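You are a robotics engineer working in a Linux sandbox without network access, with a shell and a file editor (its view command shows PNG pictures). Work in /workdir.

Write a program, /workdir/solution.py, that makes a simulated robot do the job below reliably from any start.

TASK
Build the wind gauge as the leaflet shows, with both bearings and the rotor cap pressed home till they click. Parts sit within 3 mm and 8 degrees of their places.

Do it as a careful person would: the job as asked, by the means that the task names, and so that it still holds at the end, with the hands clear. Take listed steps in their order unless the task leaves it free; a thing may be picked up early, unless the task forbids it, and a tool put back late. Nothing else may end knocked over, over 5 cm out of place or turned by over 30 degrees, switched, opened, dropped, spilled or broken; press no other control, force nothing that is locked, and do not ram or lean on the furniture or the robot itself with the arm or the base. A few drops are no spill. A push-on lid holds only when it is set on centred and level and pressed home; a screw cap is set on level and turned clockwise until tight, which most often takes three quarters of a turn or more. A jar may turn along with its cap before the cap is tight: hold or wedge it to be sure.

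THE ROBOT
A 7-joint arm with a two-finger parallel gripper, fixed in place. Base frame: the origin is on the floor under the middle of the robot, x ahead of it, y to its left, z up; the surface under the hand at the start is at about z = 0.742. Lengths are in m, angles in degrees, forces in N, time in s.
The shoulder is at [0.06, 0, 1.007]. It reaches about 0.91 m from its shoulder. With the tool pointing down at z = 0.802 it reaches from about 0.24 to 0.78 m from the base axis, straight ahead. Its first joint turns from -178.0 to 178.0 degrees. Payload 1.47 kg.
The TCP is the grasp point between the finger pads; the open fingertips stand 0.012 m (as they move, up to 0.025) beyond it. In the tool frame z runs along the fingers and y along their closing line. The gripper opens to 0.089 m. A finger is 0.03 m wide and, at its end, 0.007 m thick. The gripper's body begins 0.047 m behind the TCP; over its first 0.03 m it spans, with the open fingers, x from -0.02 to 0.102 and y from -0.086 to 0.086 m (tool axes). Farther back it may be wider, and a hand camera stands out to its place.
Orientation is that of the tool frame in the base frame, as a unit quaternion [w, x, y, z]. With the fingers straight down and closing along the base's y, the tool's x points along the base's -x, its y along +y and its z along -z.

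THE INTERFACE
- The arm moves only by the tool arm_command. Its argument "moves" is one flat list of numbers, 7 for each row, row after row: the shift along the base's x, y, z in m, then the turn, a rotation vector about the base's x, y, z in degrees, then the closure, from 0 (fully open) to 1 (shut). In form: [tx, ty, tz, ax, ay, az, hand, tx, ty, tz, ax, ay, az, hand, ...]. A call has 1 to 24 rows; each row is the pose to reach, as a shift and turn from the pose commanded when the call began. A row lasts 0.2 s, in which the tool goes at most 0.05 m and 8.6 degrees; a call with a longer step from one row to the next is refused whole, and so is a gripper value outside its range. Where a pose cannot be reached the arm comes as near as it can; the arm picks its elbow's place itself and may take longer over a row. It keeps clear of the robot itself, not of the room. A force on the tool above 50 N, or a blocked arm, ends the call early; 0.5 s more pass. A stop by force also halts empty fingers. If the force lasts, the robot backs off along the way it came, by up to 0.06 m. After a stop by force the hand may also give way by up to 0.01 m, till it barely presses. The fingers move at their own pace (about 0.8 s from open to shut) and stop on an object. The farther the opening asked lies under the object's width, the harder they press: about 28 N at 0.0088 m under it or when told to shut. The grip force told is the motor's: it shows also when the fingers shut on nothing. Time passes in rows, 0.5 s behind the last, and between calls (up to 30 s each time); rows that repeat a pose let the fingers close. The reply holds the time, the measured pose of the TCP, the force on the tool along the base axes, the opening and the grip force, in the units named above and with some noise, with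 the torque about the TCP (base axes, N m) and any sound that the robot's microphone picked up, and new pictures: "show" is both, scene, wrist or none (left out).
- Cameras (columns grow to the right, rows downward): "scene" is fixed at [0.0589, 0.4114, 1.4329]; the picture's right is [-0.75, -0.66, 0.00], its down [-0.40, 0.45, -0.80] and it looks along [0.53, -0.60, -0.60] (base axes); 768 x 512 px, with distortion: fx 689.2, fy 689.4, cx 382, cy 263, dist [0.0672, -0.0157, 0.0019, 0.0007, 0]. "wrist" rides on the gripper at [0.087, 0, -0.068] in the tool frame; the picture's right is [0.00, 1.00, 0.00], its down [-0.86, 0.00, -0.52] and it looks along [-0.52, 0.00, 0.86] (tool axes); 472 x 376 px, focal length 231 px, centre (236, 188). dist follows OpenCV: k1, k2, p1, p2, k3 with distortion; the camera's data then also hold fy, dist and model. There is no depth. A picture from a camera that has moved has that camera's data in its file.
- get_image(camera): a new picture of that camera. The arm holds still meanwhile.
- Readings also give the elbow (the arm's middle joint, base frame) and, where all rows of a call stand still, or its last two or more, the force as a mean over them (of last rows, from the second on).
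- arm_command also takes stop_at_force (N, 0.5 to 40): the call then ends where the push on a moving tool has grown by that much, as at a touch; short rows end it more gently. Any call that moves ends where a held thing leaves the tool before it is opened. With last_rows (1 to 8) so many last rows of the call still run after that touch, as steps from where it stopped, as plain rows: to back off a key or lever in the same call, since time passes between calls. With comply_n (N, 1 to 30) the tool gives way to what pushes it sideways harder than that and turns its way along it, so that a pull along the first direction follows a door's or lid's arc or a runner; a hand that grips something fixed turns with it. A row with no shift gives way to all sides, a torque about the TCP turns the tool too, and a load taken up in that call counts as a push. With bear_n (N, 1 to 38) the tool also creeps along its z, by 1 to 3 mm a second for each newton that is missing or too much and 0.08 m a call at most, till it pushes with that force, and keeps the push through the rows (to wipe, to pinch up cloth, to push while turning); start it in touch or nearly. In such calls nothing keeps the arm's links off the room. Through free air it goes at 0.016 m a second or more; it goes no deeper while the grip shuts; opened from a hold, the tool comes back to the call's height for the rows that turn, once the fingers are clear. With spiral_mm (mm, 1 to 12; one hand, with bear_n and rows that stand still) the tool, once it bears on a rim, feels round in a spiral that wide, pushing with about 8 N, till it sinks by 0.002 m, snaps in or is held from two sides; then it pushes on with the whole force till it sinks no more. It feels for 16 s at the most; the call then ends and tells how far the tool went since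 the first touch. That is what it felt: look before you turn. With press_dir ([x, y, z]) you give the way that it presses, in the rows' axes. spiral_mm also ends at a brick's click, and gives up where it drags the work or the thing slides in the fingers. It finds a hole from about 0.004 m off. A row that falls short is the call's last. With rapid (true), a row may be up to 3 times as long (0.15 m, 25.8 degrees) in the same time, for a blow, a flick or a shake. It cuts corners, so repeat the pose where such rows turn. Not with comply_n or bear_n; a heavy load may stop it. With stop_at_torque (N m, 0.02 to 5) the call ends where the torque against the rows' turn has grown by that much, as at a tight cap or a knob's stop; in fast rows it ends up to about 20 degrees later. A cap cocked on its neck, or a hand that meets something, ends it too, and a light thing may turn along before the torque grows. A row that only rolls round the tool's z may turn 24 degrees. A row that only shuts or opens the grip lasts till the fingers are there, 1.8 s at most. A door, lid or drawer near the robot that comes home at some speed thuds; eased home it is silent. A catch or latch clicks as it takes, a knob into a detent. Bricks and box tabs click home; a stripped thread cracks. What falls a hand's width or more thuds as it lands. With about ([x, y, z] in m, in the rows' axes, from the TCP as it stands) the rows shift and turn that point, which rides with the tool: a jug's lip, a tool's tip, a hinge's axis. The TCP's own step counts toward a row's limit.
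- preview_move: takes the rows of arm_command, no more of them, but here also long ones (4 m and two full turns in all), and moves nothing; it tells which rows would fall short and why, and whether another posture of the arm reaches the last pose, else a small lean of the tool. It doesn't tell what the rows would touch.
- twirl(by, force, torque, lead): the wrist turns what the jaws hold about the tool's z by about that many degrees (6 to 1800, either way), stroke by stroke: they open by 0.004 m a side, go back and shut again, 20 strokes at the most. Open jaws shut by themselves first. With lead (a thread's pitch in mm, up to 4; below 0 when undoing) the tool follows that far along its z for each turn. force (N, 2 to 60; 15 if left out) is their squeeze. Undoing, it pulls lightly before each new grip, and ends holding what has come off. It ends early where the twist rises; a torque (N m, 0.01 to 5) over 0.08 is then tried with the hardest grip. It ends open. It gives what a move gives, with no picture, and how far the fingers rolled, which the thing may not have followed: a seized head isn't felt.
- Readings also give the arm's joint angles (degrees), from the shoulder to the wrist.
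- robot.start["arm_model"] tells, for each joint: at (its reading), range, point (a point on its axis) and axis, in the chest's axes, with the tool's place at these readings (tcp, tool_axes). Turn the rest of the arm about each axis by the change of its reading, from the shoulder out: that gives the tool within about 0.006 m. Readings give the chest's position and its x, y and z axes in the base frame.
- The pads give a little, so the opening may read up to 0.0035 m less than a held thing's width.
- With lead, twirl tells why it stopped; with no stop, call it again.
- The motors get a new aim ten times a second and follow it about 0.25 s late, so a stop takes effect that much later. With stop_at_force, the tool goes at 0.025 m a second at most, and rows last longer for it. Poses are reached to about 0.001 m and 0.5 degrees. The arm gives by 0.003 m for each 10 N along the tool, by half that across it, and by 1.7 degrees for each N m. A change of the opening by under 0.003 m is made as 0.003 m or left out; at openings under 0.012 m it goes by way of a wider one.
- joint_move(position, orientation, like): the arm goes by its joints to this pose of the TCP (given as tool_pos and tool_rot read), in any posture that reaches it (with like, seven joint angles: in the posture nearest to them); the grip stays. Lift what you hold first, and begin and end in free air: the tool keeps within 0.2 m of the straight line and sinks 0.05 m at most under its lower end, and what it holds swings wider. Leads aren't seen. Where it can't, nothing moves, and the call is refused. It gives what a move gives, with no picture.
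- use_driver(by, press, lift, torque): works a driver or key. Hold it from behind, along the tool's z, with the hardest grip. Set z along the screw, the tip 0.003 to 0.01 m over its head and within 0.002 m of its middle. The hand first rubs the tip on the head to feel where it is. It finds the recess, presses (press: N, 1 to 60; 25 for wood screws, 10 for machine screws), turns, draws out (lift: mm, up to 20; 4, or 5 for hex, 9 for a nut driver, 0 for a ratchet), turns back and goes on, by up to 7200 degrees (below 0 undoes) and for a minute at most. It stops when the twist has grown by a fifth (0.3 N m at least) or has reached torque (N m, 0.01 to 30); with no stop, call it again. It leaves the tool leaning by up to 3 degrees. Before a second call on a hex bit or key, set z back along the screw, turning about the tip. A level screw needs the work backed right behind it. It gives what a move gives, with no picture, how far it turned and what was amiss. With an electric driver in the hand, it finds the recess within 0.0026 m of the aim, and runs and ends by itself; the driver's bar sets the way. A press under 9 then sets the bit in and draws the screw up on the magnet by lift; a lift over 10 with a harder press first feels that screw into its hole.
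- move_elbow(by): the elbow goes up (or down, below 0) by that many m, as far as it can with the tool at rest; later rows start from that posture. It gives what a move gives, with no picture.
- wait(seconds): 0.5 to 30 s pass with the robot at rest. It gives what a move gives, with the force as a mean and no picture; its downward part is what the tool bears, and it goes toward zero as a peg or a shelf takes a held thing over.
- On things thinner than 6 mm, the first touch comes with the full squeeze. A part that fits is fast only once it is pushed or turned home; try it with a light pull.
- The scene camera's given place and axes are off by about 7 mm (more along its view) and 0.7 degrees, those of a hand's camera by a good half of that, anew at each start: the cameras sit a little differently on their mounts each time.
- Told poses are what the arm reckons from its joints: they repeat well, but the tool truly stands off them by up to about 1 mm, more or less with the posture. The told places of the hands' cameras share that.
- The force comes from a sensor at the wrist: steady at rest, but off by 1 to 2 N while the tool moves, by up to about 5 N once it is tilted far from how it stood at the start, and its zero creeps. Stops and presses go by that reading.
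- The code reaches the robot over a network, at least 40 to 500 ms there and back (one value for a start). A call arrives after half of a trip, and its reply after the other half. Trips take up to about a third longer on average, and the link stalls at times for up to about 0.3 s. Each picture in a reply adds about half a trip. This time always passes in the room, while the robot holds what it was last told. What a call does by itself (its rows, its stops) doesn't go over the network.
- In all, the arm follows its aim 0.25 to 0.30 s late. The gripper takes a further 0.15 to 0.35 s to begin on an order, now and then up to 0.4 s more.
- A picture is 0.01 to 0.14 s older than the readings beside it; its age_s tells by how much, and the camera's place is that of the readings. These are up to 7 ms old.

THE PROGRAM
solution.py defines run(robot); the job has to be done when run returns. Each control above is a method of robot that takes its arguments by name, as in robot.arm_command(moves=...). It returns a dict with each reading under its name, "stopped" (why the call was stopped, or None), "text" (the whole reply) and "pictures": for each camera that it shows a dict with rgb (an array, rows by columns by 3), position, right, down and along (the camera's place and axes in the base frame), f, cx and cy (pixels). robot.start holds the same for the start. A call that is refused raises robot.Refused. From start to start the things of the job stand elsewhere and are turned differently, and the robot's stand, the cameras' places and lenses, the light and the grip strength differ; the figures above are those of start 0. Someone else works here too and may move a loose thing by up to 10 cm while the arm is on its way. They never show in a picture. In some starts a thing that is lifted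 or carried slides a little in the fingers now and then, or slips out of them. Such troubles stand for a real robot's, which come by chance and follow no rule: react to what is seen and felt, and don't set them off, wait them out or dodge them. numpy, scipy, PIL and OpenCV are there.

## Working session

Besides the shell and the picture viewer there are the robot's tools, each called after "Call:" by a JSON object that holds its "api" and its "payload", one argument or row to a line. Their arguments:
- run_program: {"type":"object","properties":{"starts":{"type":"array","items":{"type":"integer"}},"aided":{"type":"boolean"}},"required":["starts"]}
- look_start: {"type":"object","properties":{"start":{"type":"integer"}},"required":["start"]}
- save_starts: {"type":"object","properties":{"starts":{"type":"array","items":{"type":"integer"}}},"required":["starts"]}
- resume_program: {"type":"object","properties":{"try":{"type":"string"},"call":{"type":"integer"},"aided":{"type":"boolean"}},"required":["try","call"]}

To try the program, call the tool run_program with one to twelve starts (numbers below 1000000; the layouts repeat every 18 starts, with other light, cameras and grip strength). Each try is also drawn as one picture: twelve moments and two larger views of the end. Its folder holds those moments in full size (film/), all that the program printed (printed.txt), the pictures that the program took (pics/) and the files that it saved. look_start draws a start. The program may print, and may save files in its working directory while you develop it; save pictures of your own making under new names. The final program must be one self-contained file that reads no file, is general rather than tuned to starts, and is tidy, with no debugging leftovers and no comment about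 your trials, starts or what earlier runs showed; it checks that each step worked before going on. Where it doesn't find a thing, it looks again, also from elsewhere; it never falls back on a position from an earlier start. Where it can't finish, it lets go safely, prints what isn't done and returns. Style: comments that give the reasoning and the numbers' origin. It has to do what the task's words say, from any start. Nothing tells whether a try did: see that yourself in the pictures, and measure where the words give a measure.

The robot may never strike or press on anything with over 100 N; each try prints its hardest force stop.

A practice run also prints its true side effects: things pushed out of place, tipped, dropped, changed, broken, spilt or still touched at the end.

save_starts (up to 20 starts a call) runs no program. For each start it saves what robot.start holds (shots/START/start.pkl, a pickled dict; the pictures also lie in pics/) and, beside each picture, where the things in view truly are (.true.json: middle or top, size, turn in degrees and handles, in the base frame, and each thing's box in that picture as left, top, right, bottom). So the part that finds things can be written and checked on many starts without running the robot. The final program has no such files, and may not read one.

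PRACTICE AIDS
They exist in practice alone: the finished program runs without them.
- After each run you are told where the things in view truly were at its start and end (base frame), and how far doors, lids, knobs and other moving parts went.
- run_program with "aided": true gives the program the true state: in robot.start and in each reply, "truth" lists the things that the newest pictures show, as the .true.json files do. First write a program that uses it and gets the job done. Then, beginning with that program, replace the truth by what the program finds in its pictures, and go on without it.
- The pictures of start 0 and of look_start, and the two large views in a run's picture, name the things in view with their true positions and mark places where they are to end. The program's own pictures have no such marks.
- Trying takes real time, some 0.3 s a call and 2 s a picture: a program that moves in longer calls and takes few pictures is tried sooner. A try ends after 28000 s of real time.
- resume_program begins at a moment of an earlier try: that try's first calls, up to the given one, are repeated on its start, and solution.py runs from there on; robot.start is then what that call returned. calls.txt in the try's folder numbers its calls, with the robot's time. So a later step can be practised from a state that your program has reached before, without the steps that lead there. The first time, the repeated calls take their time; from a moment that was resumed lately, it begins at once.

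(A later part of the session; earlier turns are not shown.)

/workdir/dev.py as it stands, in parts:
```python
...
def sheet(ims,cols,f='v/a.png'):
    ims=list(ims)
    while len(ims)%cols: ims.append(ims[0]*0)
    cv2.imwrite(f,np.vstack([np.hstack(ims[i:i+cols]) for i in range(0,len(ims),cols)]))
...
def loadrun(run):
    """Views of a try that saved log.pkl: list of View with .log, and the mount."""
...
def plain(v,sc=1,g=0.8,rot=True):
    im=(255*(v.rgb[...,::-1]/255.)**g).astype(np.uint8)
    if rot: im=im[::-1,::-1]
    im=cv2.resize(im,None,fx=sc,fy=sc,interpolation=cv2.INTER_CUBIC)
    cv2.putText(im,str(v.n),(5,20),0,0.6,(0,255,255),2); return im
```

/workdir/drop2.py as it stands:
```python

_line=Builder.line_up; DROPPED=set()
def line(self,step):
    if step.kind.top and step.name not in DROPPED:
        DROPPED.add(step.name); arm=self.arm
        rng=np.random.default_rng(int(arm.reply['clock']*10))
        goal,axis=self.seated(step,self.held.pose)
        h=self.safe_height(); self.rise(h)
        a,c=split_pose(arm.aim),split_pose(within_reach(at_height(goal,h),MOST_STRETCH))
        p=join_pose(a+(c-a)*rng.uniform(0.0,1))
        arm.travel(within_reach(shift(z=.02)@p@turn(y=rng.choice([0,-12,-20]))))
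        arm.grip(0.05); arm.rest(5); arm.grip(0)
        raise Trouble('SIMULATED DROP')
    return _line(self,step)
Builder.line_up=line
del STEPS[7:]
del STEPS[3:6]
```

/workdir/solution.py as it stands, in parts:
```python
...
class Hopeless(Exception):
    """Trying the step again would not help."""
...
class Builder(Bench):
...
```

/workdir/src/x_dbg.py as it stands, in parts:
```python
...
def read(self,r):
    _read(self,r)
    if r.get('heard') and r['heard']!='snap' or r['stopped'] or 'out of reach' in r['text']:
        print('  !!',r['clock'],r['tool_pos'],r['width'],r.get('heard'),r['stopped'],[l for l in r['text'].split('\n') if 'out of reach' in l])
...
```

Call:
{"api": "run_program", "payload": {
  "starts": [212,226],
  "aided": true
}}

```text
start 212: the program ran to its end; ended at 977 s after 592 calls; force stops 0; side effects: none; picture: runs/023_start212/film.png
truly, at the start (base frame, m): wind gauge arm middle [0.687, -0.178, 0.791], turned -95.0 degrees; rotor hub middle [0.743, 0.189, 0.784], turned -95.0 degrees; wind scoop middle [0.768, 0.096, 0.77], turned -95.0 degrees; wind scoop middle [0.693, 0.102, 0.77], turned -95.0 degrees; wind scoop middle [0.618, 0.108, 0.77], turned -95.0 degrees; wind vane middle [0.686, -0.503, 0.777], turned -111.0 degrees; tail fin middle [0.623, -0.459, 0.785], turned -112.0 degrees; sealed bearing middle [0.565, -0.415, 0.756], turned -112.0 degrees; sealed bearing middle [0.538, -0.485, 0.756], turned -112.0 degrees; rotor cap middle [0.643, 0.197, 0.757], turned -95.0 degrees; rotor parts tray middle [0.687, 0.124, 0.762], turned -95.0 degrees
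truly, at the end (base frame, m): wind gauge arm middle [0.687, -0.178, 0.791], turned -95.0 degrees; rotor hub middle [0.696, -0.068, 0.851], turned -94.0 degrees; wind scoop middle [0.699, -0.118, 0.868], turned -96.0 degrees; wind scoop middle [0.651, -0.046, 0.868], turned 146.0 degrees; wind scoop middle [0.738, -0.04, 0.868], turned 26.0 degrees; wind vane middle [0.677, -0.29, 0.844], turned -97.0 degrees; tail fin middle [0.668, -0.361, 0.886], turned -97.0 degrees; sealed bearing middle [0.677, -0.287, 0.839], turned -98.0 degrees; sealed bearing middle [0.696, -0.068, 0.839], turned -68.0 degrees; rotor cap middle [0.696, -0.068, 0.883], turned -178.0 degrees; vane parts tray middle [0.62, -0.48, 0.762], turned -112.0 degrees
---------------------------------------------------------------------------------------------------------------------------------------------------------------------------------------------------------------------------------------------------------------------------------------------------------------------------------------------------------------------------------------------------------------------------------------------------------------------------------------------------------------------------------------------------------------------------------------------------------------------------------------------------------------------------------------------------------------------------------------------------------------------------------------------------------------------------------------------------------------------------------------------------------------------------------------------------------------------------------------------------------------------------------------------------------------------------------------------------------------------------------------------------------------------------------------------------------------------------------------------------------------------------------------------------------------------------------------------------------------------------------------------------------------------------------------------------------------------------------------------------------------------------------------------------------------------------------------------------------------------------------------------------------------------------------------------------------------------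------------------------------------------------------------------------------------------------------------------------------------------------------------------------------------------------------------------------------------------------------------------------------------------------------------------------------------------------------------------------------------------------------------------------------------------------------------------------------------------------------------------------------------------------------------------------------------------------------------------------------------------------------------------------------------------------------------------------------------------------------------------------------------------------------------------------------------------------------------------------------

start 226: the program ran to its end; ended at 998 s after 594 calls; force stops 0; side effects: none; picture: runs/023_start226/film.png
truly, at the start (base frame, m): wind gauge arm middle [0.658, -0.046, 0.778], turned -98.0 degrees; rotor hub middle [0.733, 0.317, 0.772], turned -98.0 degrees; wind scoop middle [0.753, 0.222, 0.757], turned -98.0 degrees; wind scoop middle [0.679, 0.233, 0.757], turned -98.0 degrees; wind scoop middle [0.604, 0.243, 0.757], turned -98.0 degrees; wind vane middle [0.661, -0.369, 0.764], turned -107.0 degrees; tail fin middle [0.594, -0.331, 0.772], turned -107.0 degrees; sealed bearing middle [0.533, -0.292, 0.743], turned -107.0 degrees; sealed bearing middle [0.512, -0.364, 0.743], turned -107.0 degrees; rotor cap middle [0.634, 0.331, 0.744], turned -98.0 degrees; rotor parts tray middle [0.674, 0.254, 0.749], turned -98.0 degrees; wind gauge leaflet middle [0.879, -0.127, 0.865], turned -98.0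 degrees
truly, at the end (base frame, m): wind gauge arm middle [0.658, -0.046, 0.778], turned -98.0 degrees; rotor hub middle [0.673, 0.062, 0.839], turned -99.0 degrees; wind scoop middle [0.671, 0.012, 0.855], turned -100.0 degrees; wind scoop middle [0.629, 0.088, 0.855], turned 141.0 degrees; wind scoop middle [0.717, 0.087, 0.855], turned 21.0 degrees; wind vane middle [0.643, -0.158, 0.832], turned -98.0 degrees; rotor cap middle [0.673, 0.062, 0.87], turned -171.0 degrees
-----------------------------------------------------------------------------------------------------------------------------------------------------------------------------------------------------------------------------------------------------------------------------------------------------------------------------------------------------------------------------------------------------------------------------------------------------------------------------------------------------------------------------------------------------------------------------------------------------------------------------------------------------------------------------------------------------------------------------------------------------------------------------------------------------------------------------------------------------------------------------------------------------------------------------------------------------------------------------------------------------------------------------------------------------------------------------------------------------------------------------------------------------------------------------------------------------------------------------------------------------------------------------------------------------------------------------------------------------------------------------------------------------------------------------------------------------------------------------------------------------------------------------------------------------------------------------------------------------------------------------------------------------------------------------------------------------------------------------------------------------------------------------------------------------------------------------------------------------------------------------------------------------------------------------------------------------------------------------------------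----------------------------------------------------------------------------------------------------------------------------------------------------------------------------------------------------------------------------------------------------------------------------------------------------------------------------------------------------------------------------------------------------------------------------------------------------------------------------------------------------------------------------------------------------------------------------------------------------------
```

```bash
cd /workdir && for s in 212 226; do sed -n '/== vane [0-9]/,$p' runs/023_start$s/printed.txt | grep -v '^[-.]' | grep -v 'near\|places\|found' | cut -c1-230; done
```

```text
== vane 614.3
  grasp 22 39 [0.639, 0.514] [0.062, 0.034]
  grasp 6 36 [0.641, 0.557] [0.067, 0.041]
  T tilt 1 err [-0.6  0.1 -0.7] -0.3
   stand 0.69 1 [-1.3  0.1]   best [0.2 0.2 0.2] [-0.3  0.5 -0.3] 0.92  T tilt 1 err [-0.  -0.3 -1.6] 0.2
   stand 0.7 1 [0.  0.1]   best [-0.1  0.4  0.2] [-0.1 -0.1  0.1] 0.89  T tilt 1 err [-0.6 -0.3 -1.1] -0.3
   stand 0.65 1 [0.1 0.1]   best [ 0.   0.  -0.2] [-0.1  0.2 -0. ] 0.9  T tilt 1 err [-0.9 -0.3 -1.3] -0.3
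  in  . . . . . . . . . . . . . . [ 0.  -0.2 -2. ]F[-0.5  0.4  2.9] [ 0.  -0.2 -2. ]F[-0.7  0.5  4.8]
   stand 0.66 2 [ 0.8 -0.5]   best [-0.1  0.2 -0.5] [-0.6  0.8  0.3] 0.71  result [-0.2 -0.2 -0.9][-0.8 -0.8  0.3] 0.72  T tilt 0 err [-0.1  0.1  0.1] -0.4
== fin 755.4
  grasp 0 12 [0.637, 0.628] [0.024, 0.067]
  T tilt 0 err [-0.5 -1.4  0.4] -0.0
   stand 0.75 1 [-0.7  0.9]   vane 0.65 1 [ 0.5 -0.4]   best [-0.   0.1 -0. ] [0. 0. 0.] 0.5  T tilt 1 err [-0.1 -0.9  0.2] -0.4
   stand 0.75 1 [ 0.  -0.1]   vane 0.66 1 [ 0.2 -0.1]   best [-0.  -0.1 -0. ] [-0.1 -0.  -0.2] 0.89  T tilt 1 err [-0.8 -0.5  0.5] 0.3
   stand 0.76 1 [-0.  0.]   vane 0.67 1 [ 0. -0.]   best [-0. -0. -0.] [0.  0.  0.1] 0.7  T tilt 1 err [ 0.1 -0.9  0.4] -0.2
  in  . . . . . [-0.5 -0.5  8.1]F[ 0.1 -0.4  1.6] [-0.4 -1.   7.4]F[ 0.1 -1.1  2.9] [ 0.4 -1.4  7. ]F[-0.1 -1.7  4.1] [ 0.4 -1.5  6.9]F[-0.  -1.7  4. ] [-0.1 -1.5  6.8]F[ 0.3 -1.4  3.4] [-0.1 -1.9  6.5]F[-0.  -0.8  3.2] [-0.4 -2.1
   stand 0.6 2 [ 0.6 -0.3]   vane 0.59 2 [-1.2 -0.3]   best [-0.2  0.8  0.7] [-0.2 -1.  -1.4] 0.79  result [-0.7  0.4  0.8][ 1.   0.  -1.4] 0.81  T tilt 3 err [ 0.1  0.1 -0.2] -1.6
   stand 0.55 2 [ 0.2 -0.5]   best [-11.8   4.    1.1] [ -1.8   1.4 -30.6] 0.37  respin hub -30.6 0.49
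  true up hub 30.7 [0.84, 0.3, 0.76, 0.19, 0.55]
  grasp 59 0 [0.583, 0.593] [0.059, 0.058]
   stand 0.56 2 [0.  0.4]   best [-0.3 -0.2  0.1] [-0.  -0.1 -0.8] 0.5  respin hub -0.8 0.5
  true up hub 0.8 [0.81, 0.51, 0.7, 0.17, 0.65]
   best [0.2 0.1 1. ] [ 0.3  2.5 -0.8] 0.77  result [-0.2  0.5  1.5][-2.6  0.6 -0.9] 0.78  T tilt 2 err [-0.5 -0.6  1. ] -0.6
   best [-1.1 -0.2 -2.8] [-2.4 -2.3  0.9] 0.64  result [ 1.4  0.  -0.9][1.5 4.9 2. ] 0.74  T tilt 2 err [-1.8  0.1 -0.6] 0.4
   best [0.4 1.6 0.1] [0.8 1.  1.4] 0.77  result [0.9 0.4 0.7][1.  1.1 1.5] 0.79  T tilt 2 err [-0.1  0.2  0.2] -0.1
   best [0.3 0.5 0.5] [-2.2 -2.6  0. ] 0.79  result [-0.3  0.8  0.8][ 3.3 -2.2 -0. ] 0.79  T tilt 0 err [ 0.6 -0.3  1.3] -0.0
   stand 0.58 2 [-0.2  0. ]   best [ 7.5  1.  -0.3] [ 0.1 -0.7 17.4] 0.6  respin vane 17.4 0.68
  true up vane -17.9 [0.7, 0.67]
  grasp 0 0 [0.615, 0.616] [0.015, 0.016]
   stand 0.62 2 [0.2 0.2]   best [-1.3 -0.2 -0.2] [ 0.4 -0.5 -2.4] 0.72  respin vane -2.4 0.73
  true up vane 2.4 [0.74, 0.75]
   best [-0.1  0.8  0.6] [-0.4 -1.4 -0.9] 0.76  result [-0.8  0.6  0.8][ 1.6 -0.1 -0.8] 0.77  T tilt 3 err [-0.1  0.7 -0.7] -0.9
All parts of the wind gauge are in place.
DONE 977.1
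== vane 658.7
  grasp 0 0 [0.631, 0.538] [0.121, 0.074]
  T tilt 2 err [ 0.  -0.9  0.3] 0.4
   stand 0.76 1 [-0.6  0.5]   best [ 0.  -0.3  0.3] [0.  0.3 0. ] 0.72  T tilt 2 err [ 0.9  0.1 -0.2] 0.4
   stand 0.84 2 [ 0.1 -0. ]   best [ 0.  -0.   0.1] [-0.   0.1  0.1] 0.7  T tilt 2 err [ 0.3 -0.4 -0.7] 0.3
   stand 0.84 3 [0. 0.]   best [-0.2 -0.1 -0.6] [-0.1 -1.1 -0.1] 0.72  T tilt 2 err [ 0.4 -0.4  0.1] 0.4
  in  . . . [ 0.2 -0.2 24.2]F[ 0.4 -0.4  1.3] [ 0.3 -0.4 22.5]F[ 1.  -0.7  1.1] . . . . . . . [ 0.7 -0.6  0.1]F[-0.7  0.   2.5] [ 0.7 -0.6  0.1]F[-1.3  0.3  4.6]
   stand 0.73 2 [0.2 0.1]   best [0.5 0.  0. ] [-0.2  0.2  0.3] 0.82  result [-0.1  0.4 -0. ][-0.2 -0.2  0.3] 0.82  T tilt 0 err [0.5 0.6 0.8] 0.5
== fin 765.0
  grasp 180 12 [0.571, 0.574] [0.014, 0.078]
  T tilt 0 err [0.2 0.6 0.1] 0.3
   stand 0.69 1 [0.4 0.2]   vane 0.82 1 [-0.2 -0.4]   best [ 0.   0.1 -0. ] [-0.3  0.  -0.4] 0.97  T tilt 0 err [ 0.2  0.8 -0.1] 0.5
   stand 0.76 2 [-0.1  0. ]   vane 0.85 2 [0.2 0.1]   best [ 0.  -0.1 -0. ] [-0.2  0.  -0.2] 0.98  T tilt 1 err [-0.1  0.7  0.2] 0.5
   stand 0.74 3 [-0.2 -0.1]   vane 0.81 3 [-0.4  0.1]   best [ 0. -0. -0.] [-0.1  0.  -0. ] 0.98  T tilt 1 err [-0.1  0.2 -0.2] 0.5
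  in  . . . . . . . . . . . . [ 0.2 -0.6 -2.8]F[-0.2 -0.3  3. ] [ 0.3 -0.9 -2.8]F[-0.4 -0.1  3.4]
   stand 0.77 2 [-0.3 -0.1]   vane 0.72 2 [-0.2 -0.5]   best [0.3 0.2 0.3] [ 0.   0.4 -0.4] 0.85  result [-0.3  0.2  0.3][-0.4 -0.  -0.4] 0.86  T tilt 3 err [0.2 0.2 0.6] 0.1
   stand 0.82 2 [ 0.4 -0.4]   best [-10.8   3.6   0.2] [  0.7   0.7 -29. ] 0.57  respin hub -29.0 0.69
  true up hub 24.4 [0.94, 0.21, 0.89, 0.74, 0.82]
  grasp 53 0 [0.557, 0.56] [0.059, 0.058]
   stand 0.82 2 [0.  0.3]   best [-0.4 -0.5  0.9] [-1.   0.5 -0.2] 0.69  respin hub -0.2 0.7
  true up hub 0.2 [0.96, 0.29, 0.88, 0.74, 0.83]
   best [-1.9 -0.  -1. ] [ 1.5 -0.8 -2.6] 0.79  result [ 0.2 -0.2  0.1][ 0.6  1.9 -2.6] 0.81  T tilt 2 err [ 0.7 -0.1  1.2] -0.6
   best [-0.4  0.7 -2.6] [-2.7 -3.2 -0.5] 0.86  result [0.5 0.  0.1][ 0.2  4.4 -0.5] 0.88  T tilt 2 err [-0.  -0.3  1.2] 0.5
   best [ 0.8 -0.3 -0.3] [ 0.1  1.  -0.8] 0.85  result [ 0.5 -0.1  0.6][ 0.5  1.3 -0.7] 0.86  T tilt 2 err [0.  0.6 1.5] 0.3
   best [ 0.   0.3 -0.4] [-1.8 -2.   0. ] 0.86  result [-0.   0.3 -0.6][ 2.5 -1.7 -0. ] 0.87  T tilt 0 err [0.4 0.6 1.4] 0.0
   stand 0.74 2 [ 0.2 -0. ]   best [ 8.3  0.7 -0.3] [ 0.  -1.5 18.9] 0.73  respin vane 18.9 0.81
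  true up vane -19.2 [0.8, 0.86]
  grasp 0 0 [0.537, 0.538] [0.015, 0.015]
   stand 0.79 2 [-0.3  0.1]   best [-0.1 -0.4  0.4] [-0.1  0.1 -0.5] 0.82  respin vane -0.5 0.82
  true up vane 0.5 [0.81, 0.86]
   best [0.4 0.2 0.4] [0.1 0.1 0. ] 0.83  result [-0.4  0.3  0.4][-0.1  0.1  0. ] 0.83  T tilt 3 err [0.9 0.4 0.4] -0.3
All parts of the wind gauge are in place.
DONE 997.6
```

```bash
cd /workdir && cat >> drop2.py <<'EOF'
def _end(self,*a): raise Hopeless('END OF TEST')
Builder.true_up=_end
EOF
sed -i "s/print('.\\\\n'\*3+'-'\*3000)/print('.\\\\n'*3+' '*3000+'.')/" src/x_dbg.py; tail -2 src/x_dbg.py; cat src/[a-fx]_*.py drop2.py > solution.py; python3 -c "import solution"; cat story.sh
```

```text
    pickle.dump((LOG,B[0].mount),open('log.pkl','wb'))
    print('.\n'*3+' '*3000+'.')
#!/bin/bash
# story.sh file : the recovery lines only
grep -v '^      D' $1 | grep -E '^==|fallen|  turn|^  tilt|^[A-Za-z ]+: |!!|FAILED|SHORT|press|DONE|TROUBLE|CRASH|Error|line [0-9]' | sed -E 's/ +/ /g; s/.*(press .*)/ \1/; s/\(the readings.*//; s/None stopped in row.*asked.*/touch/; s/(FAILED|SHORT).*(\[[^]]*\]F\[[^]]*\])$/\1 \2/; s/fallen \[([0-9.]+)(, [0-9.]+)?[^]]*\]/f\1\2/g; s/ -?0\.0$//; /thud None/d' | cut -c1-${2:-200} | tr '\n' '|' | sed 's/|==/\n==/g; s/| f/\n f/g'; echo
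```

Call:
{"api": "run_program", "payload": {
  "starts": [227,228,229],
  "aided": true
}}

```text
start 227: the program ran to its end; ended at 831 s after 290 calls; force stops 0; side effects: none; picture: runs/024_start227/film.png
truly, at the start (base frame, m): wind gauge arm middle [0.649, -0.116, 0.78], turned -94.0 degrees; rotor hub middle [0.696, 0.252, 0.773], turned -94.0 degrees; wind scoop middle [0.723, 0.159, 0.759], turned -94.0 degrees; wind scoop middle [0.648, 0.164, 0.759], turned -94.0 degrees; wind scoop middle [0.574, 0.168, 0.759], turned -94.0 degrees; wind vane middle [0.67, -0.396, 0.766], turned -90.0 degrees; tail fin middle [0.595, -0.379, 0.773], turned -90.0 degrees; sealed bearing middle [0.525, -0.359, 0.745], turned -90.0 degrees; sealed bearing middle [0.525, -0.434, 0.745], turned -90.0 degrees; rotor cap middle [0.597, 0.258, 0.746], turned -94.0 degrees; rotor parts tray middle [0.642, 0.185, 0.751], turned -94.0 degrees
truly, at the end (base frame, m): wind gauge arm middle [0.649, -0.116, 0.78], turned -94.0 degrees; rotor hub middle [0.696, 0.252, 0.773], turned -94.0 degrees; wind scoop middle [0.723, 0.159, 0.759], turned -94.0 degrees; wind scoop middle [0.648, 0.164, 0.759], turned -94.0 degrees; wind scoop middle [0.574, 0.168, 0.759], turned -94.0 degrees; wind vane middle [0.672, -0.43, 0.766], turned -103.0 degrees; tail fin middle [0.602, -0.401, 0.773], turned -100.0 degrees; sealed bearing middle [0.536, -0.37, 0.745], turned -99.0 degrees; sealed bearing middle [0.498, -0.4, 0.745], turned -80.0 degrees; rotor cap middle [0.597, 0.258, 0.746], turned -94.0 degrees
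                                                                                                                                                                                                                                                                                                                                                                                                                                                                                                                                                                                                                                                                                                                                                                                                                                                                                                                                                                                                                                                                                                                                                                                                                                                                                                                                                                                                                                                                                                                                                                                                                                                                                                                                                                                                                                                                                                                                                                                                                                                                                                                                                                                                                                                                                                                                                                                                                                                                                                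                                                                                                  .

start 228: the program ran to its end; ended at 821 s after 434 calls; force stops 0; side effects: none; picture: runs/024_start228/film.png
truly, at the start (base frame, m): wind gauge arm middle [0.684, 0.003, 0.792], turned -91.0 degrees; rotor hub middle [0.714, 0.373, 0.785], turned -91.0 degrees; wind scoop middle [0.745, 0.282, 0.771], turned -91.0 degrees; wind scoop middle [0.67, 0.283, 0.771], turned -91.0 degrees; wind scoop middle [0.595, 0.284, 0.771], turned -91.0 degrees; wind vane middle [0.687, -0.279, 0.778], turned -78.0 degrees; tail fin middle [0.61, -0.277, 0.785], turned -78.0 degrees; sealed bearing middle [0.538, -0.271, 0.757], turned -78.0 degrees; sealed bearing middle [0.553, -0.345, 0.757], turned -78.0 degrees; rotor cap middle [0.614, 0.374, 0.758], turned -91.0 degrees; rotor parts tray middle [0.663, 0.304, 0.763], turned -91.0 degrees
truly, at the end (base frame, m): wind gauge arm middle [0.684, 0.003, 0.792], turned -91.0 degrees; rotor hub middle [0.788, 0.362, 0.777], turned -95.0 degrees; wind scoop middle [0.745, 0.282, 0.771], turned -91.0 degrees; wind scoop middle [0.67, 0.283, 0.771], turned -91.0 degrees; wind scoop middle [0.595, 0.284, 0.771], turned -91.0 degrees; wind vane middle [0.687, -0.279, 0.778], turned -78.0 degrees; tail fin middle [0.61, -0.277, 0.785], turned -78.0 degrees; sealed bearing middle [0.682, -0.107, 0.84], turned 117.0 degrees; sealed bearing middle [0.685, 0.113, 0.84], turned 34.0 degrees; rotor cap middle [0.614, 0.374, 0.758], turned -91.0 degrees; vane parts tray middle [0.619, -0.295, 0.763], turned -78.0 degrees
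                                                                                                                                                                                                                                                                                                                                                                                                                                                                                                                                                                                                                                                                                                                                                                                                                                                                                                                                                                                                                                                                                                                                                                                                                                                                                                                                                                                                                                                                                                                                                                                                                                                                                                                                                                                                                                                                                                                                                                                                                                                                                                                                                                                                                                                                                                                                                                                                                                                                                                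                                                                                                  .

start 229: the program ran to its end; ended at 2168 s after 1025 calls; force stops 0; side effects: none; picture: runs/024_start229/film.png
truly, at the start (base frame, m): wind gauge arm middle [0.701, 0.07, 0.78], turned -75.0 degrees; rotor hub middle [0.631, 0.434, 0.774], turned -75.0 degrees; wind scoop middle [0.686, 0.355, 0.759], turned -75.0 degrees; wind scoop middle [0.613, 0.336, 0.759], turned -75.0 degrees; wind scoop middle [0.541, 0.317, 0.759], turned -75.0 degrees; wind vane middle [0.8, -0.206, 0.766], turned -82.0 degrees; tail fin middle [0.724, -0.199, 0.774], turned -82.0 degrees; sealed bearing middle [0.652, -0.19, 0.745], turned -82.0 degrees; sealed bearing middle [0.663, -0.264, 0.745], turned -82.0 degrees; rotor cap middle [0.534, 0.409, 0.746], turned -75.0 degrees; rotor parts tray middle [0.601, 0.354, 0.751], turned -75.0 degrees
truly, at the end (base frame, m): wind gauge arm middle [0.7, 0.07, 0.78], turned -75.0 degrees; rotor hub middle [0.672, 0.177, 0.841], turned -76.0 degrees; wind scoop middle [0.686, 0.354, 0.759], turned -75.0 degrees; wind scoop middle [0.613, 0.335, 0.759], turned -75.0 degrees; wind scoop middle [0.541, 0.317, 0.759], turned -75.0 degrees; wind vane middle [0.798, -0.202, 0.766], turned -79.0 degrees; tail fin middle [0.721, -0.197, 0.774], turned -80.0 degrees; sealed bearing middle [0.728, -0.036, 0.828], turned -50.0 degrees; rotor cap middle [0.672, 0.177, 0.872], turned 109.0 degrees; vane parts tray middle [0.73, -0.216, 0.751], turned -80.0 degrees
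                                                                                                                                                                                                                                                                                                                                                                                                                                                                                                                                                                                                                                                                                                                                                                                                                                                                                                                                                                                                                                                                                                                                                                                                                                                                                                                                                                                                                                                                                                                                                                                                                                                                                                                                                                                                                                                                                                                                                                                                                                                                                                                                                                                                                                                                                                                                                                                                                                                                                                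                                                                                                  .
```

```bash
cd /workdir && for s in 227 228 229; do echo "#### $s"; ./story.sh runs/024_start$s/printed.txt 160; done; sed -n '/== hub/,$p' runs/024_start228/printed.txt | cut -c1-200 | head -30
```

```text
#### 227
== rotor bearing 74.7|rotor bearing: SIMULATED DROP.
 f0.81, 0.49 T tilt 0 err [ 0.1 0.2 -0.9]| tilt 1 [ 0.291 -0.136 0.012]| turn 10 30 [ 0. 0. -90.] [-0. 0. 19.] 1|Picking up the bearing: the fingers did not close on the bearing.
 f0.79, 0.77 T tilt 0 err [-0.2 0.8 -1.1]| tilt 0 [ 0.291 -0.136 0.012]| turn 22 30 [-0. -0. 40.] [10. -0. 19.] 0| !! 306.1 [0.4879, -0.4048, 0.7728] 0.042 touch|Picking up the bearing: something is in the way of the fingers.
 f0.77, 0.76 T tilt 0 err [-0.2 0.9 -1. ]| tilt 1 [ 0.291 -0.136 0.012]| turn 38 30 [ 0. -0. -180.] [10. 0. 19.] 1| !! 397.4 [0.5055, -0.3977, 0.776] 0.0424 touch|Picking up the bearing: something is in the way of the fingers.
 f0.8, 0.76 T tilt 0 err [-0.2 0.8 -0.9]| tilt 1 [ 0.291 -0.136 0.012]| turn 57 30 [ 0. -0. 110.] [ 5. -0. 19.] 1| !! 473.7 [0.4964, -0.4029, 0.7726] 0.0424 touch|Picking up the bearing: something is in the way of the fingers.
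 f0.77, 0.77 T tilt 0 err [ 0. 0.4 -1.2]| tilt 1 [ 0.291 -0.135 0.012]| turn 70 30 [ -0. 0. -30.] [10. 0. 19.] 1| !! 561.9 [0.4863, -0.3943, 0.7728] 0.0428 touch|Picking up the bearing: something is in the way of the fingers.
 f0.81, 0.75 T tilt 0 err [ 0.3 0.2 -1. ]| tilt 0 [ 0.292 -0.135 0.012]| turn 75 30 [ 0. 0. -120.] [-10. 0. 19.] 0| !! 649.2 [0.4907, -0.4073, 0.7728] 0.0424 touch|Picking up the bearing: something is in the way of the fingers.
 f0.78, 0.62 T tilt 0 err [-0.6 -0.1 -1.8]| tilt 2 [ 0.292 -0.136 0.011]| turn 113 30 [-0. -0. 10.] [-5. -0. 19.] 2| !! 731.5 [0.4995, -0.3988, 0.7726] 0.042 touch|Picking up the bearing: something is in the way of the fingers.
 f0.78, 0.48 T tilt 0 err [ 0.6 0.7 -1. ]| tilt 0 [ 0.292 -0.135 0.012]| turn 127 30 [-0. -0. 80.] [ 5. -0. 19.] 0|Picking up the bearing: the fingers did not close on the bearing.|Stopped: the bearing could not be stood upright.|Not done: rotor bearing, vane bearing, hub, cap.|DONE 831.2|
#### 228
== rotor bearing 63.8|rotor bearing: SIMULATED DROP.
 f0.93, 0.83 f0.9, 0.22 T tilt 0 err [-0.3 -0.2 0.1]| tilt 0 [-0.068 -0.011 0.069]| turn 32 30 [-0. -0. 80.] [-5. -0. 19.] 0
 f0.88, 0.3 T tilt 0 err [-0.6 -0.2 -0. ]| tilt 1 [ 0. -0.179 0.007]| press [-0. -2. 16.] ['snap'] [ 0.7 0.3 -2.7]
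== vane bearing 395.7|vane bearing: SIMULATED DROP.
 f0.76, 0.3 f0.84, 0.09 T tilt 0 err [-0.3 0.4 0.2]| tilt 1 [ 0.096 -0.103 0.007]| turn 5 30 [-0. -0. 50.] [-0. -0. 19.] 1| FAILED [0.9 0.6 2.7]F[0.9 0.8 4.2]
 f0.84, 0.3 T tilt 0 err [ 0.2 -0.1 -0.1]| tilt 0 [ 0.001 -0.18 0.007]| press [-0. 0. 26.] ['thud', 'snap'] [ 0.1 0.1 -2.1]
== hub 717.2| !! 750.0 [0.7018, 0.3662, 0.9224] 0.0365 None stopped in row 2: the held thing left the tool; the commanded pose is now the measured one []|hub: the part slipped out of the fingers.|Stopped: no upright hub was found.|Not done: hub, cap.|DONE 820.7|
#### 229
== rotor bearing 69.0|rotor bearing: SIMULATED DROP.
 f0.91, 0.72| tilt 1 [-0.068 -0.033 0.021]| turn 50 30 [ 3. -9. 20.] [-0. -0. 22.] 1| !! 208.1 [0.6392, 0.1232, 0.8209] 0.0 None stopped in row 6: the held thing left the tool; the commanded pose is now the measured one []|Picking up the bearing: the part slipped out of the fingers.
 f0.87, 0.3| tilt 1 [-0.063 -0.038 0.021]| turn 76 30 [ 8. -6. -130.] [-10. 0. 24.] 1
 f0.89, 0.73 T tilt 180 err [-0.2 0.4 0.3]| tilt 0 [-0.001 -0.18 0.007]| press [-1. 2. 35.] [] [-1.7 4. -4.3]| press [-2. 2. 36.] [] [-1.6 3.6 -4.1]|rotor bearing: no click, so it is taken out again.
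 f0.86, 0.67| tilt 0 [-0.11 0. 0.095]| turn 54 30 [ -0. 0. -70.] [ 0. 0. 24.] 180| SHORT [-0.2 0.9 1.8]F[ 0.1 -0.8 4.9]
 f0.89, 0.74 T tilt 180 err [-0.5 -0.4 0.2]| tilt 0 [-0.001 -0.181 0.007]| turn 99 30 [70. -0. 90.] [-10. -0. 22.] 90
 f0.8, 0.74 T tilt 90 err [-0.5 0. -0.8]| tilt 90 [ 0.002 -0.183 0.015]| turn 31 30 [ 29. 8. -75.] [-10. -0. 24.] 0
 f0.92, 0.73 T tilt 0 err [-0.1 -0.1 0.4]| tilt 0 [-0.001 -0.18 0.008]| press [-2. -1. 18.] ['snap'] [ 0. -0.7 -2.8]
== vane bearing 996.3|vane bearing: SIMULATED DROP.
 f0.86, 0.29 T tilt 0 err [-0.6 0.4 0.3]| tilt 0 [ 0.135 -0.057 0.007]| turn 27 30 [10. -2. 80.] [ 0. -0. 22.] 0
 f0.87, 0.31 T tilt 0 err [-0.8 -0.3 0.7]| tilt 0 [-0. -0.18 0.007]| !! 1247.0 [0.5257, 0.0245, 0.8057] 0.0 None stopped in row 7: the held thing left the tool; the commanded pose is now the measured one []|vane bearing: the part slipped out of the fingers.
 f0.89, 0.3 T tilt 0 err [-0.8 -0.1 0.5]| tilt 0 [ 0. -0.181 0.007]| press [-2. -0. 17.] ['thud', 'snap'] [-0.2 0. -3.9]
== hub 1413.8
== cap 1496.8|cap: SIMULATED DROP.
 f0.96, 0.93 f0.92, 0.06 T tilt 180 err [-1. 0.3 -0.6]| tilt 179 [ 0.274 -0.184 0.008]| turn 27 30 [ -0. 0. -80.] [-0. -0. 19.] 179|Picking up the cap: the fingers did not close on the cap.
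 f0.91, 0.37 T tilt 180 err [-0.3 0.5 0.3]| tilt 178 [ 0.274 -0.184 0.009]| turn 34 30 [-0. -0. 10.] [10. -0. 19.] 178
 f0.92, 0.64 T tilt 180 err [-0.4 0.1 -0.4]| tilt 179 [ 0. -0.18 0.009]| turn 99 30 [70. -0. 90.] [-10. -0. 19.] 90
 f0.95, 0.41 T tilt 90 err [ 0. -0. -0.4]| tilt 90 [-0.001 -0.183 0.016]| turn 31 30 [ 29. 7. -76.] [-10. 0. 24.] 0
 f0.96, 0.39 T tilt 0 err [-0.3 -0. 0.1]| tilt 0 [-0.001 -0.181 0.008]| press [-2. -1. 19.] ['thud', 'snap'] [-0.6 -0.7 -3.8]|Stopped: END OF TEST.|DONE 2168.2|
== hub 717.2
  places [0.79, 0.18, 0.12, 0.09]
  found [0.82]  T tilt 0 err [-0.3 -0.   0.6] 0.2
  grasp 0 9 [0.636, 0.53] [0.145, 0.064]
  near 0.84  T tilt 0 err [-0.5  0.5  0.7] 0.2
  near 0.73  T tilt 0 err [-0.8  0.3  0.7] -0.0
  T tilt 0 err [-0.7  1.1  0.7] -0.0
  !! 750.0 [0.7018, 0.3662, 0.9224] 0.0365 None stopped in row 2: the held thing left the tool; the commanded pose is now the measured one []
hub: the part slipped out of the fingers.
      D wind gauge arm [0.684, 0.003, 0.792] -91.0 0
      D rotor hub [0.788, 0.362, 0.777] -95.0 144
      D wind scoop [0.745, 0.282, 0.771] -91.0 0
      D wind scoop [0.67, 0.283, 0.771] -91.0 0
      D wind scoop [0.595, 0.284, 0.771] -91.0 0
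      D wind vane [0.687, -0.279, 0.778] -78.0 2
      D tail fin [0.61, -0.277, 0.785] -78.0 0
      D sealed bearing [0.682, -0.107, 0.84] 117.0 0
      D sealed bearing [0.685, 0.113, 0.84] 34.0 0
      D rotor cap [0.614, 0.374, 0.758] -91.0 0
      D rotor parts tray [0.662, 0.304, 0.763] -91.0 0
   stand 0.8 2 [ 0.1 -0.6]   best [-0.4  0.3  0. ] [1.1 0.8 9.8] 0.24  result [ 0.  -0.6 -0.4][-0.6  2.  10.2] 0.15  T tilt 144 err [-103.4 -248.3   75.1] 14.4
  found [0.22]  places [0.35, 0.25, 0.2, 0.2]
  places [0.19, 0.19, 0.12, 0.09]
  places [0.33, 0.21, 0.19, 0.18]
Stopped: no upright hub was found.
Not done: hub, cap.
DONE 820.7
.
.
.
```

View /workdir/runs/024_start228/film.png

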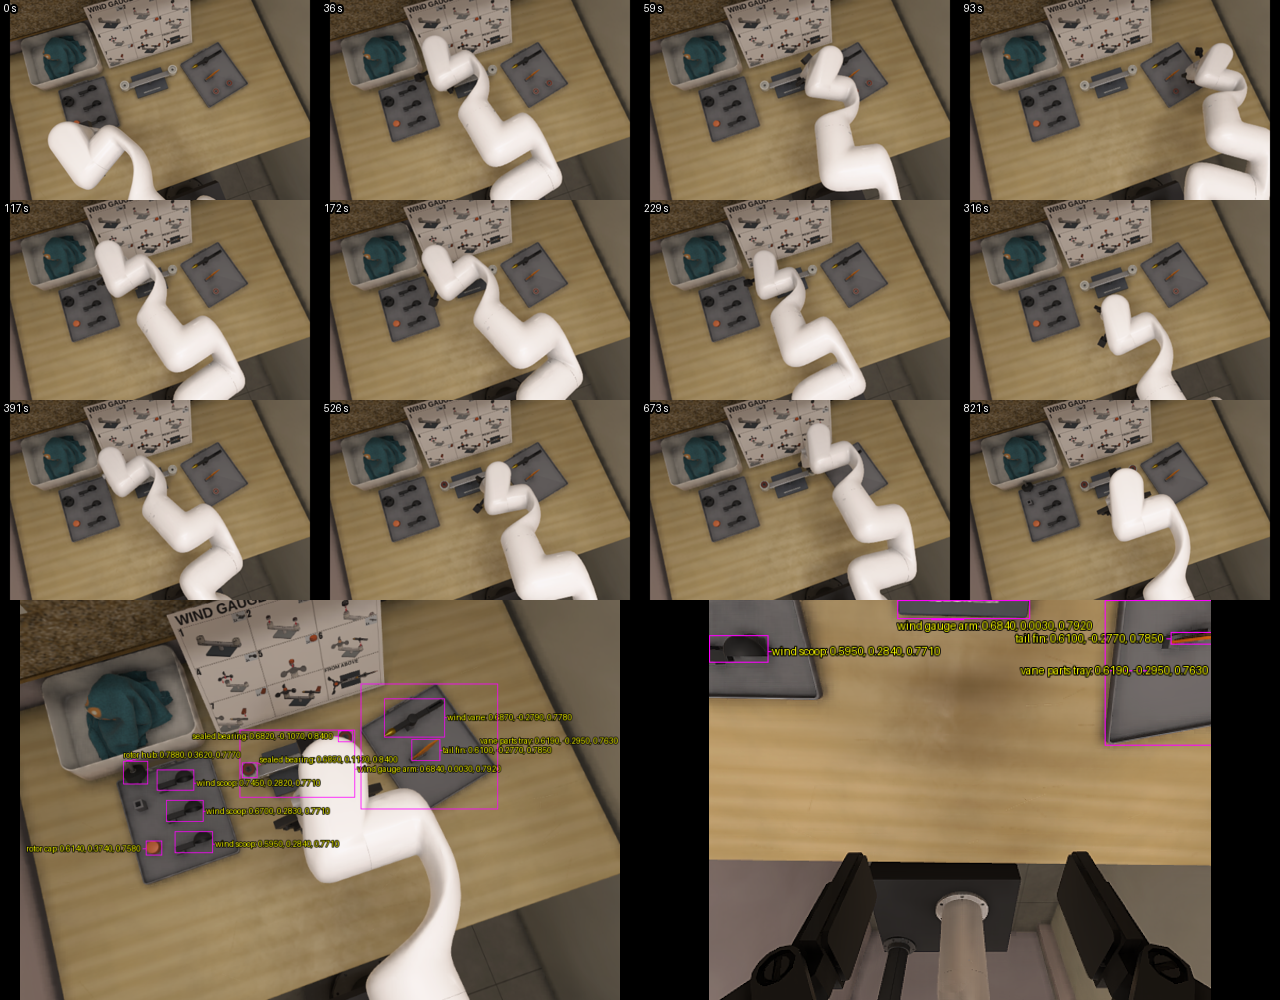

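```bash
cd /workdir && for f in runs/*/printed.txt; do awk -v f=${f#runs/} '/^==/{h=$2" "$3} /left the tool|slipped out/{ if(h!=l) print f, h; l=h}' $f; done | sed 's#/printed.txt##' | tr '\n' ';'; echo; echo "starts that reached each step:"; for k in 'rotor bearing' 'hub' 'first scoop' 'cap' 'vane [0-9]' 'fin'; do echo -n "$k: "; grep -l "^== $k" runs/*/printed.txt | sed 's/.*start//; s#/.*##' | sort -u | wc -l; done; grep -h '^==' runs/01[0-5]*/printed.txt | awk '{print $2,$3}' | sed 's/ [0-9.]*$//' | sort | uniq -c
```

```text
015_start103 rotor bearing;015_start110 vane bearing;015_start14 vane bearing;015_start148 cap 592.5;017_start16 rotor bearing;024_start228 hub 717.2;024_start229 rotor bearing;024_start229 vane bearing;
starts that reached each step:
rotor bearing: 42
hub: 40
first scoop: 33
cap: 38
vane [0-9]: 33
fin: 33
     10 cap
      9 fin
     11 first scoop
     11 hub
     14 rotor bearing
     11 second scoop
     11 third scoop
      9 vane
     12 vane bearing
```

```bash
cd /workdir && cat > t2.py <<'EOF'
exec(open('trk.py').read().split("if __name")[0])
vs,m=loadrun('runs/024_start227')
sel=[v for v in vs if 'look_round' in v.log['tag']][:4]+[v for v in vs if 'take_fallen' in v.log['tag']][:4]
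ims=[plain(v,1,rot=False) for v in sel]
vs,m=loadrun('runs/024_start228')
ims+=[plain(v,1,rot=False) for v in [v for v in vs if v.log['clock']>750 and ('twice' in v.log['tag'] or 'survey' in v.log['tag'] or 'dump' in v.log['tag'])][:4]]
sheet(ims,4)
EOF
python3 t2.py
```

```text
(no output)
```

View /workdir/v/a.png

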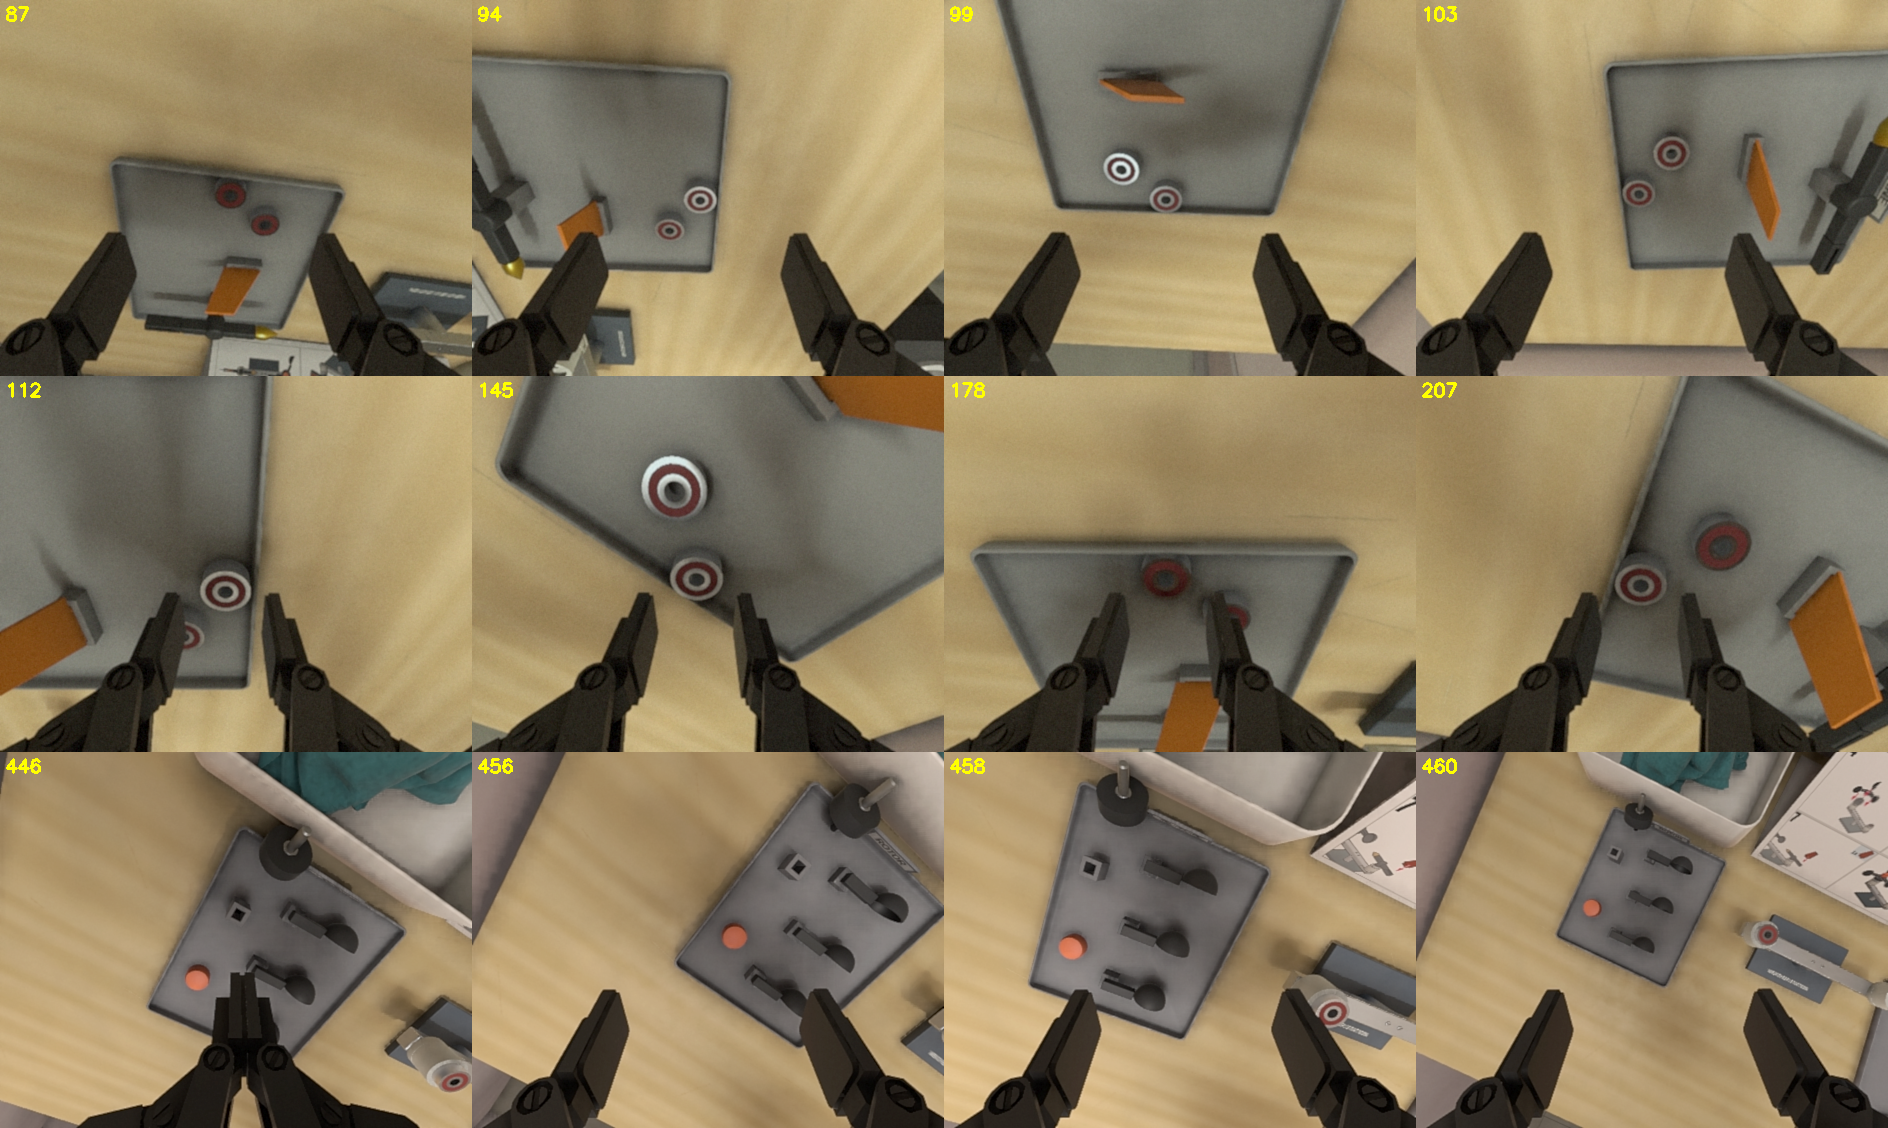

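```bash
cd /workdir && cat src/[a-fx]_*.py > solution.py; python3 -c "import solution"
```

```text
(no output)
```

Call:
{"api": "run_program", "payload": {
  "starts": [230,231,232,233,234,235,236,237,238,239,240,241],
  "aided": true
}}

```text
start 230: the program ran to its end; ended at 1045 s after 555 calls; force stops 0; side effects: none; picture: runs/025_start230/film.png
truly, at the start (base frame, m): wind gauge arm middle [0.687, -0.178, 0.776], turned -95.0 degrees; rotor hub middle [0.743, 0.189, 0.77], turned -95.0 degrees; wind scoop middle [0.768, 0.096, 0.755], turned -95.0 degrees; wind scoop middle [0.693, 0.102, 0.755], turned -95.0 degrees; wind scoop middle [0.618, 0.108, 0.755], turned -95.0 degrees; wind vane middle [0.686, -0.503, 0.762], turned -111.0 degrees; tail fin middle [0.623, -0.459, 0.77], turned -112.0 degrees; sealed bearing middle [0.565, -0.415, 0.741], turned -112.0 degrees; sealed bearing middle [0.538, -0.485, 0.741], turned -112.0 degrees; rotor cap middle [0.643, 0.197, 0.742], turned -95.0 degrees; vane parts tray middle [0.62, -0.48, 0.747], turned -112.0 degrees
truly, at the end (base frame, m): wind gauge arm middle [0.687, -0.178, 0.776], turned -95.0 degrees; rotor hub middle [0.696, -0.068, 0.837], turned -94.0 degrees; wind scoop middle [0.7, -0.118, 0.853], turned -94.0 degrees; wind scoop middle [0.65, -0.047, 0.853], turned 146.0 degrees; wind scoop middle [0.738, -0.039, 0.853], turned 26.0 degrees; wind vane middle [0.677, -0.29, 0.83], turned -95.0 degrees; tail fin middle [0.671, -0.361, 0.871], turned -95.0 degrees; sealed bearing middle [0.677, -0.287, 0.824], turned -97.0 degrees; rotor cap middle [0.696, -0.068, 0.868], turned -179.0 degrees; vane parts tray middle [0.621, -0.479, 0.747], turned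 -112.0 degrees
                                                                                                                                                                                                                                                                                                                                                                                                                                                                                                                                                                                                                                                                                                                                                                                                                                                                                                                                                                                                                                                                                                                                                                                                                                                                                                                                                                                                                                                                                                                                                                                                                                                                                                                                                                                                                                                                                                                                                                                                                                                                                                                                                                                                                                                                                                                                                                                                                                                                                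                                                                                                                  .

start 231: the program ran to its end; ended at 1041 s after 543 calls; force stops 0; side effects: none; picture: runs/025_start231/film.png
truly, at the start (base frame, m): wind gauge arm middle [0.681, -0.121, 0.779], turned -93.0 degrees; rotor hub middle [0.726, 0.247, 0.772], turned -93.0 degrees; wind scoop middle [0.753, 0.155, 0.758], turned -93.0 degrees; wind scoop middle [0.678, 0.159, 0.758], turned -93.0 degrees; wind scoop middle [0.603, 0.163, 0.758], turned -93.0 degrees; wind vane middle [0.698, -0.402, 0.765], turned -88.0 degrees; tail fin middle [0.623, -0.387, 0.772], turned -88.0 degrees; sealed bearing middle [0.552, -0.369, 0.744], turned -88.0 degrees; sealed bearing middle [0.554, -0.444, 0.744], turned -88.0 degrees; rotor cap middle [0.626, 0.253, 0.745], turned -93.0 degrees
truly, at the end (base frame, m): wind gauge arm middle [0.681, -0.121, 0.779], turned -93.0 degrees; rotor hub middle [0.686, -0.011, 0.839], turned -90.0 degrees; wind scoop middle [0.694, -0.061, 0.856], turned -90.0 degrees; wind scoop middle [0.639, 0.007, 0.856], turned 150.0 degrees; wind scoop middle [0.726, 0.021, 0.856], turned 30.0 degrees; wind vane middle [0.674, -0.234, 0.832], turned -93.0 degrees; sealed bearing middle [0.675, -0.231, 0.827], turned -82.0 degrees; rotor cap middle [0.686, -0.011, 0.87], turned -178.0 degrees; vane parts tray middle [0.628, -0.407, 0.75], turned -88.0 degrees
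                                                                                                                                                                                                                                                                                                                                                                                                                                                                                                                                                                                                                                                                                                                                                                                                                                                                                                                                                                                                                                                                                                                                                                                                                                                                                                                                                                                                                                                                                                                                                                                                                                                                                                                                                                                                                                                                                                                                                                                                                                                                                                                                                                                                                                                                                                                                                                                                                                                                                                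                                                                                                  .

start 232: the program ran to its end; ended at 1054 s after 524 calls; force stops 0; side effects: none; picture: runs/025_start232/film.png
truly, at the start (base frame, m): wind gauge arm middle [0.661, 0.148, 0.782], turned -81.0 degrees; rotor hub middle [0.626, 0.517, 0.775], turned -81.0 degrees; wind scoop middle [0.673, 0.432, 0.761], turned -81.0 degrees; wind scoop middle [0.599, 0.421, 0.761], turned -81.0 degrees; wind scoop middle [0.525, 0.409, 0.761], turned -81.0 degrees; wind vane middle [0.758, -0.146, 0.768], turned -76.0 degrees; tail fin middle [0.682, -0.148, 0.775], turned -76.0 degrees; sealed bearing middle [0.609, -0.145, 0.747], turned -76.0 degrees; sealed bearing middle [0.627, -0.218, 0.747], turned -76.0 degrees; rotor cap middle [0.527, 0.501, 0.748], turned -81.0 degrees; vane parts tray middle [0.691, -0.166, 0.753], turned -76.0 degrees
truly, at the end (base frame, m): wind gauge arm middle [0.661, 0.148, 0.782], turned -81.0 degrees; rotor hub middle [0.643, 0.256, 0.842], turned -79.0 degrees; wind scoop middle [0.66, 0.209, 0.859], turned -79.0 degrees; wind scoop middle [0.593, 0.266, 0.859], turned 161.0 degrees; wind scoop middle [0.676, 0.294, 0.859], turned 41.0 degrees; wind vane middle [0.679, 0.036, 0.835], turned -81.0 degrees; sealed bearing middle [0.678, 0.039, 0.83], turned -57.0 degrees; rotor cap middle [0.643, 0.256, 0.873], turned -148.0 degrees
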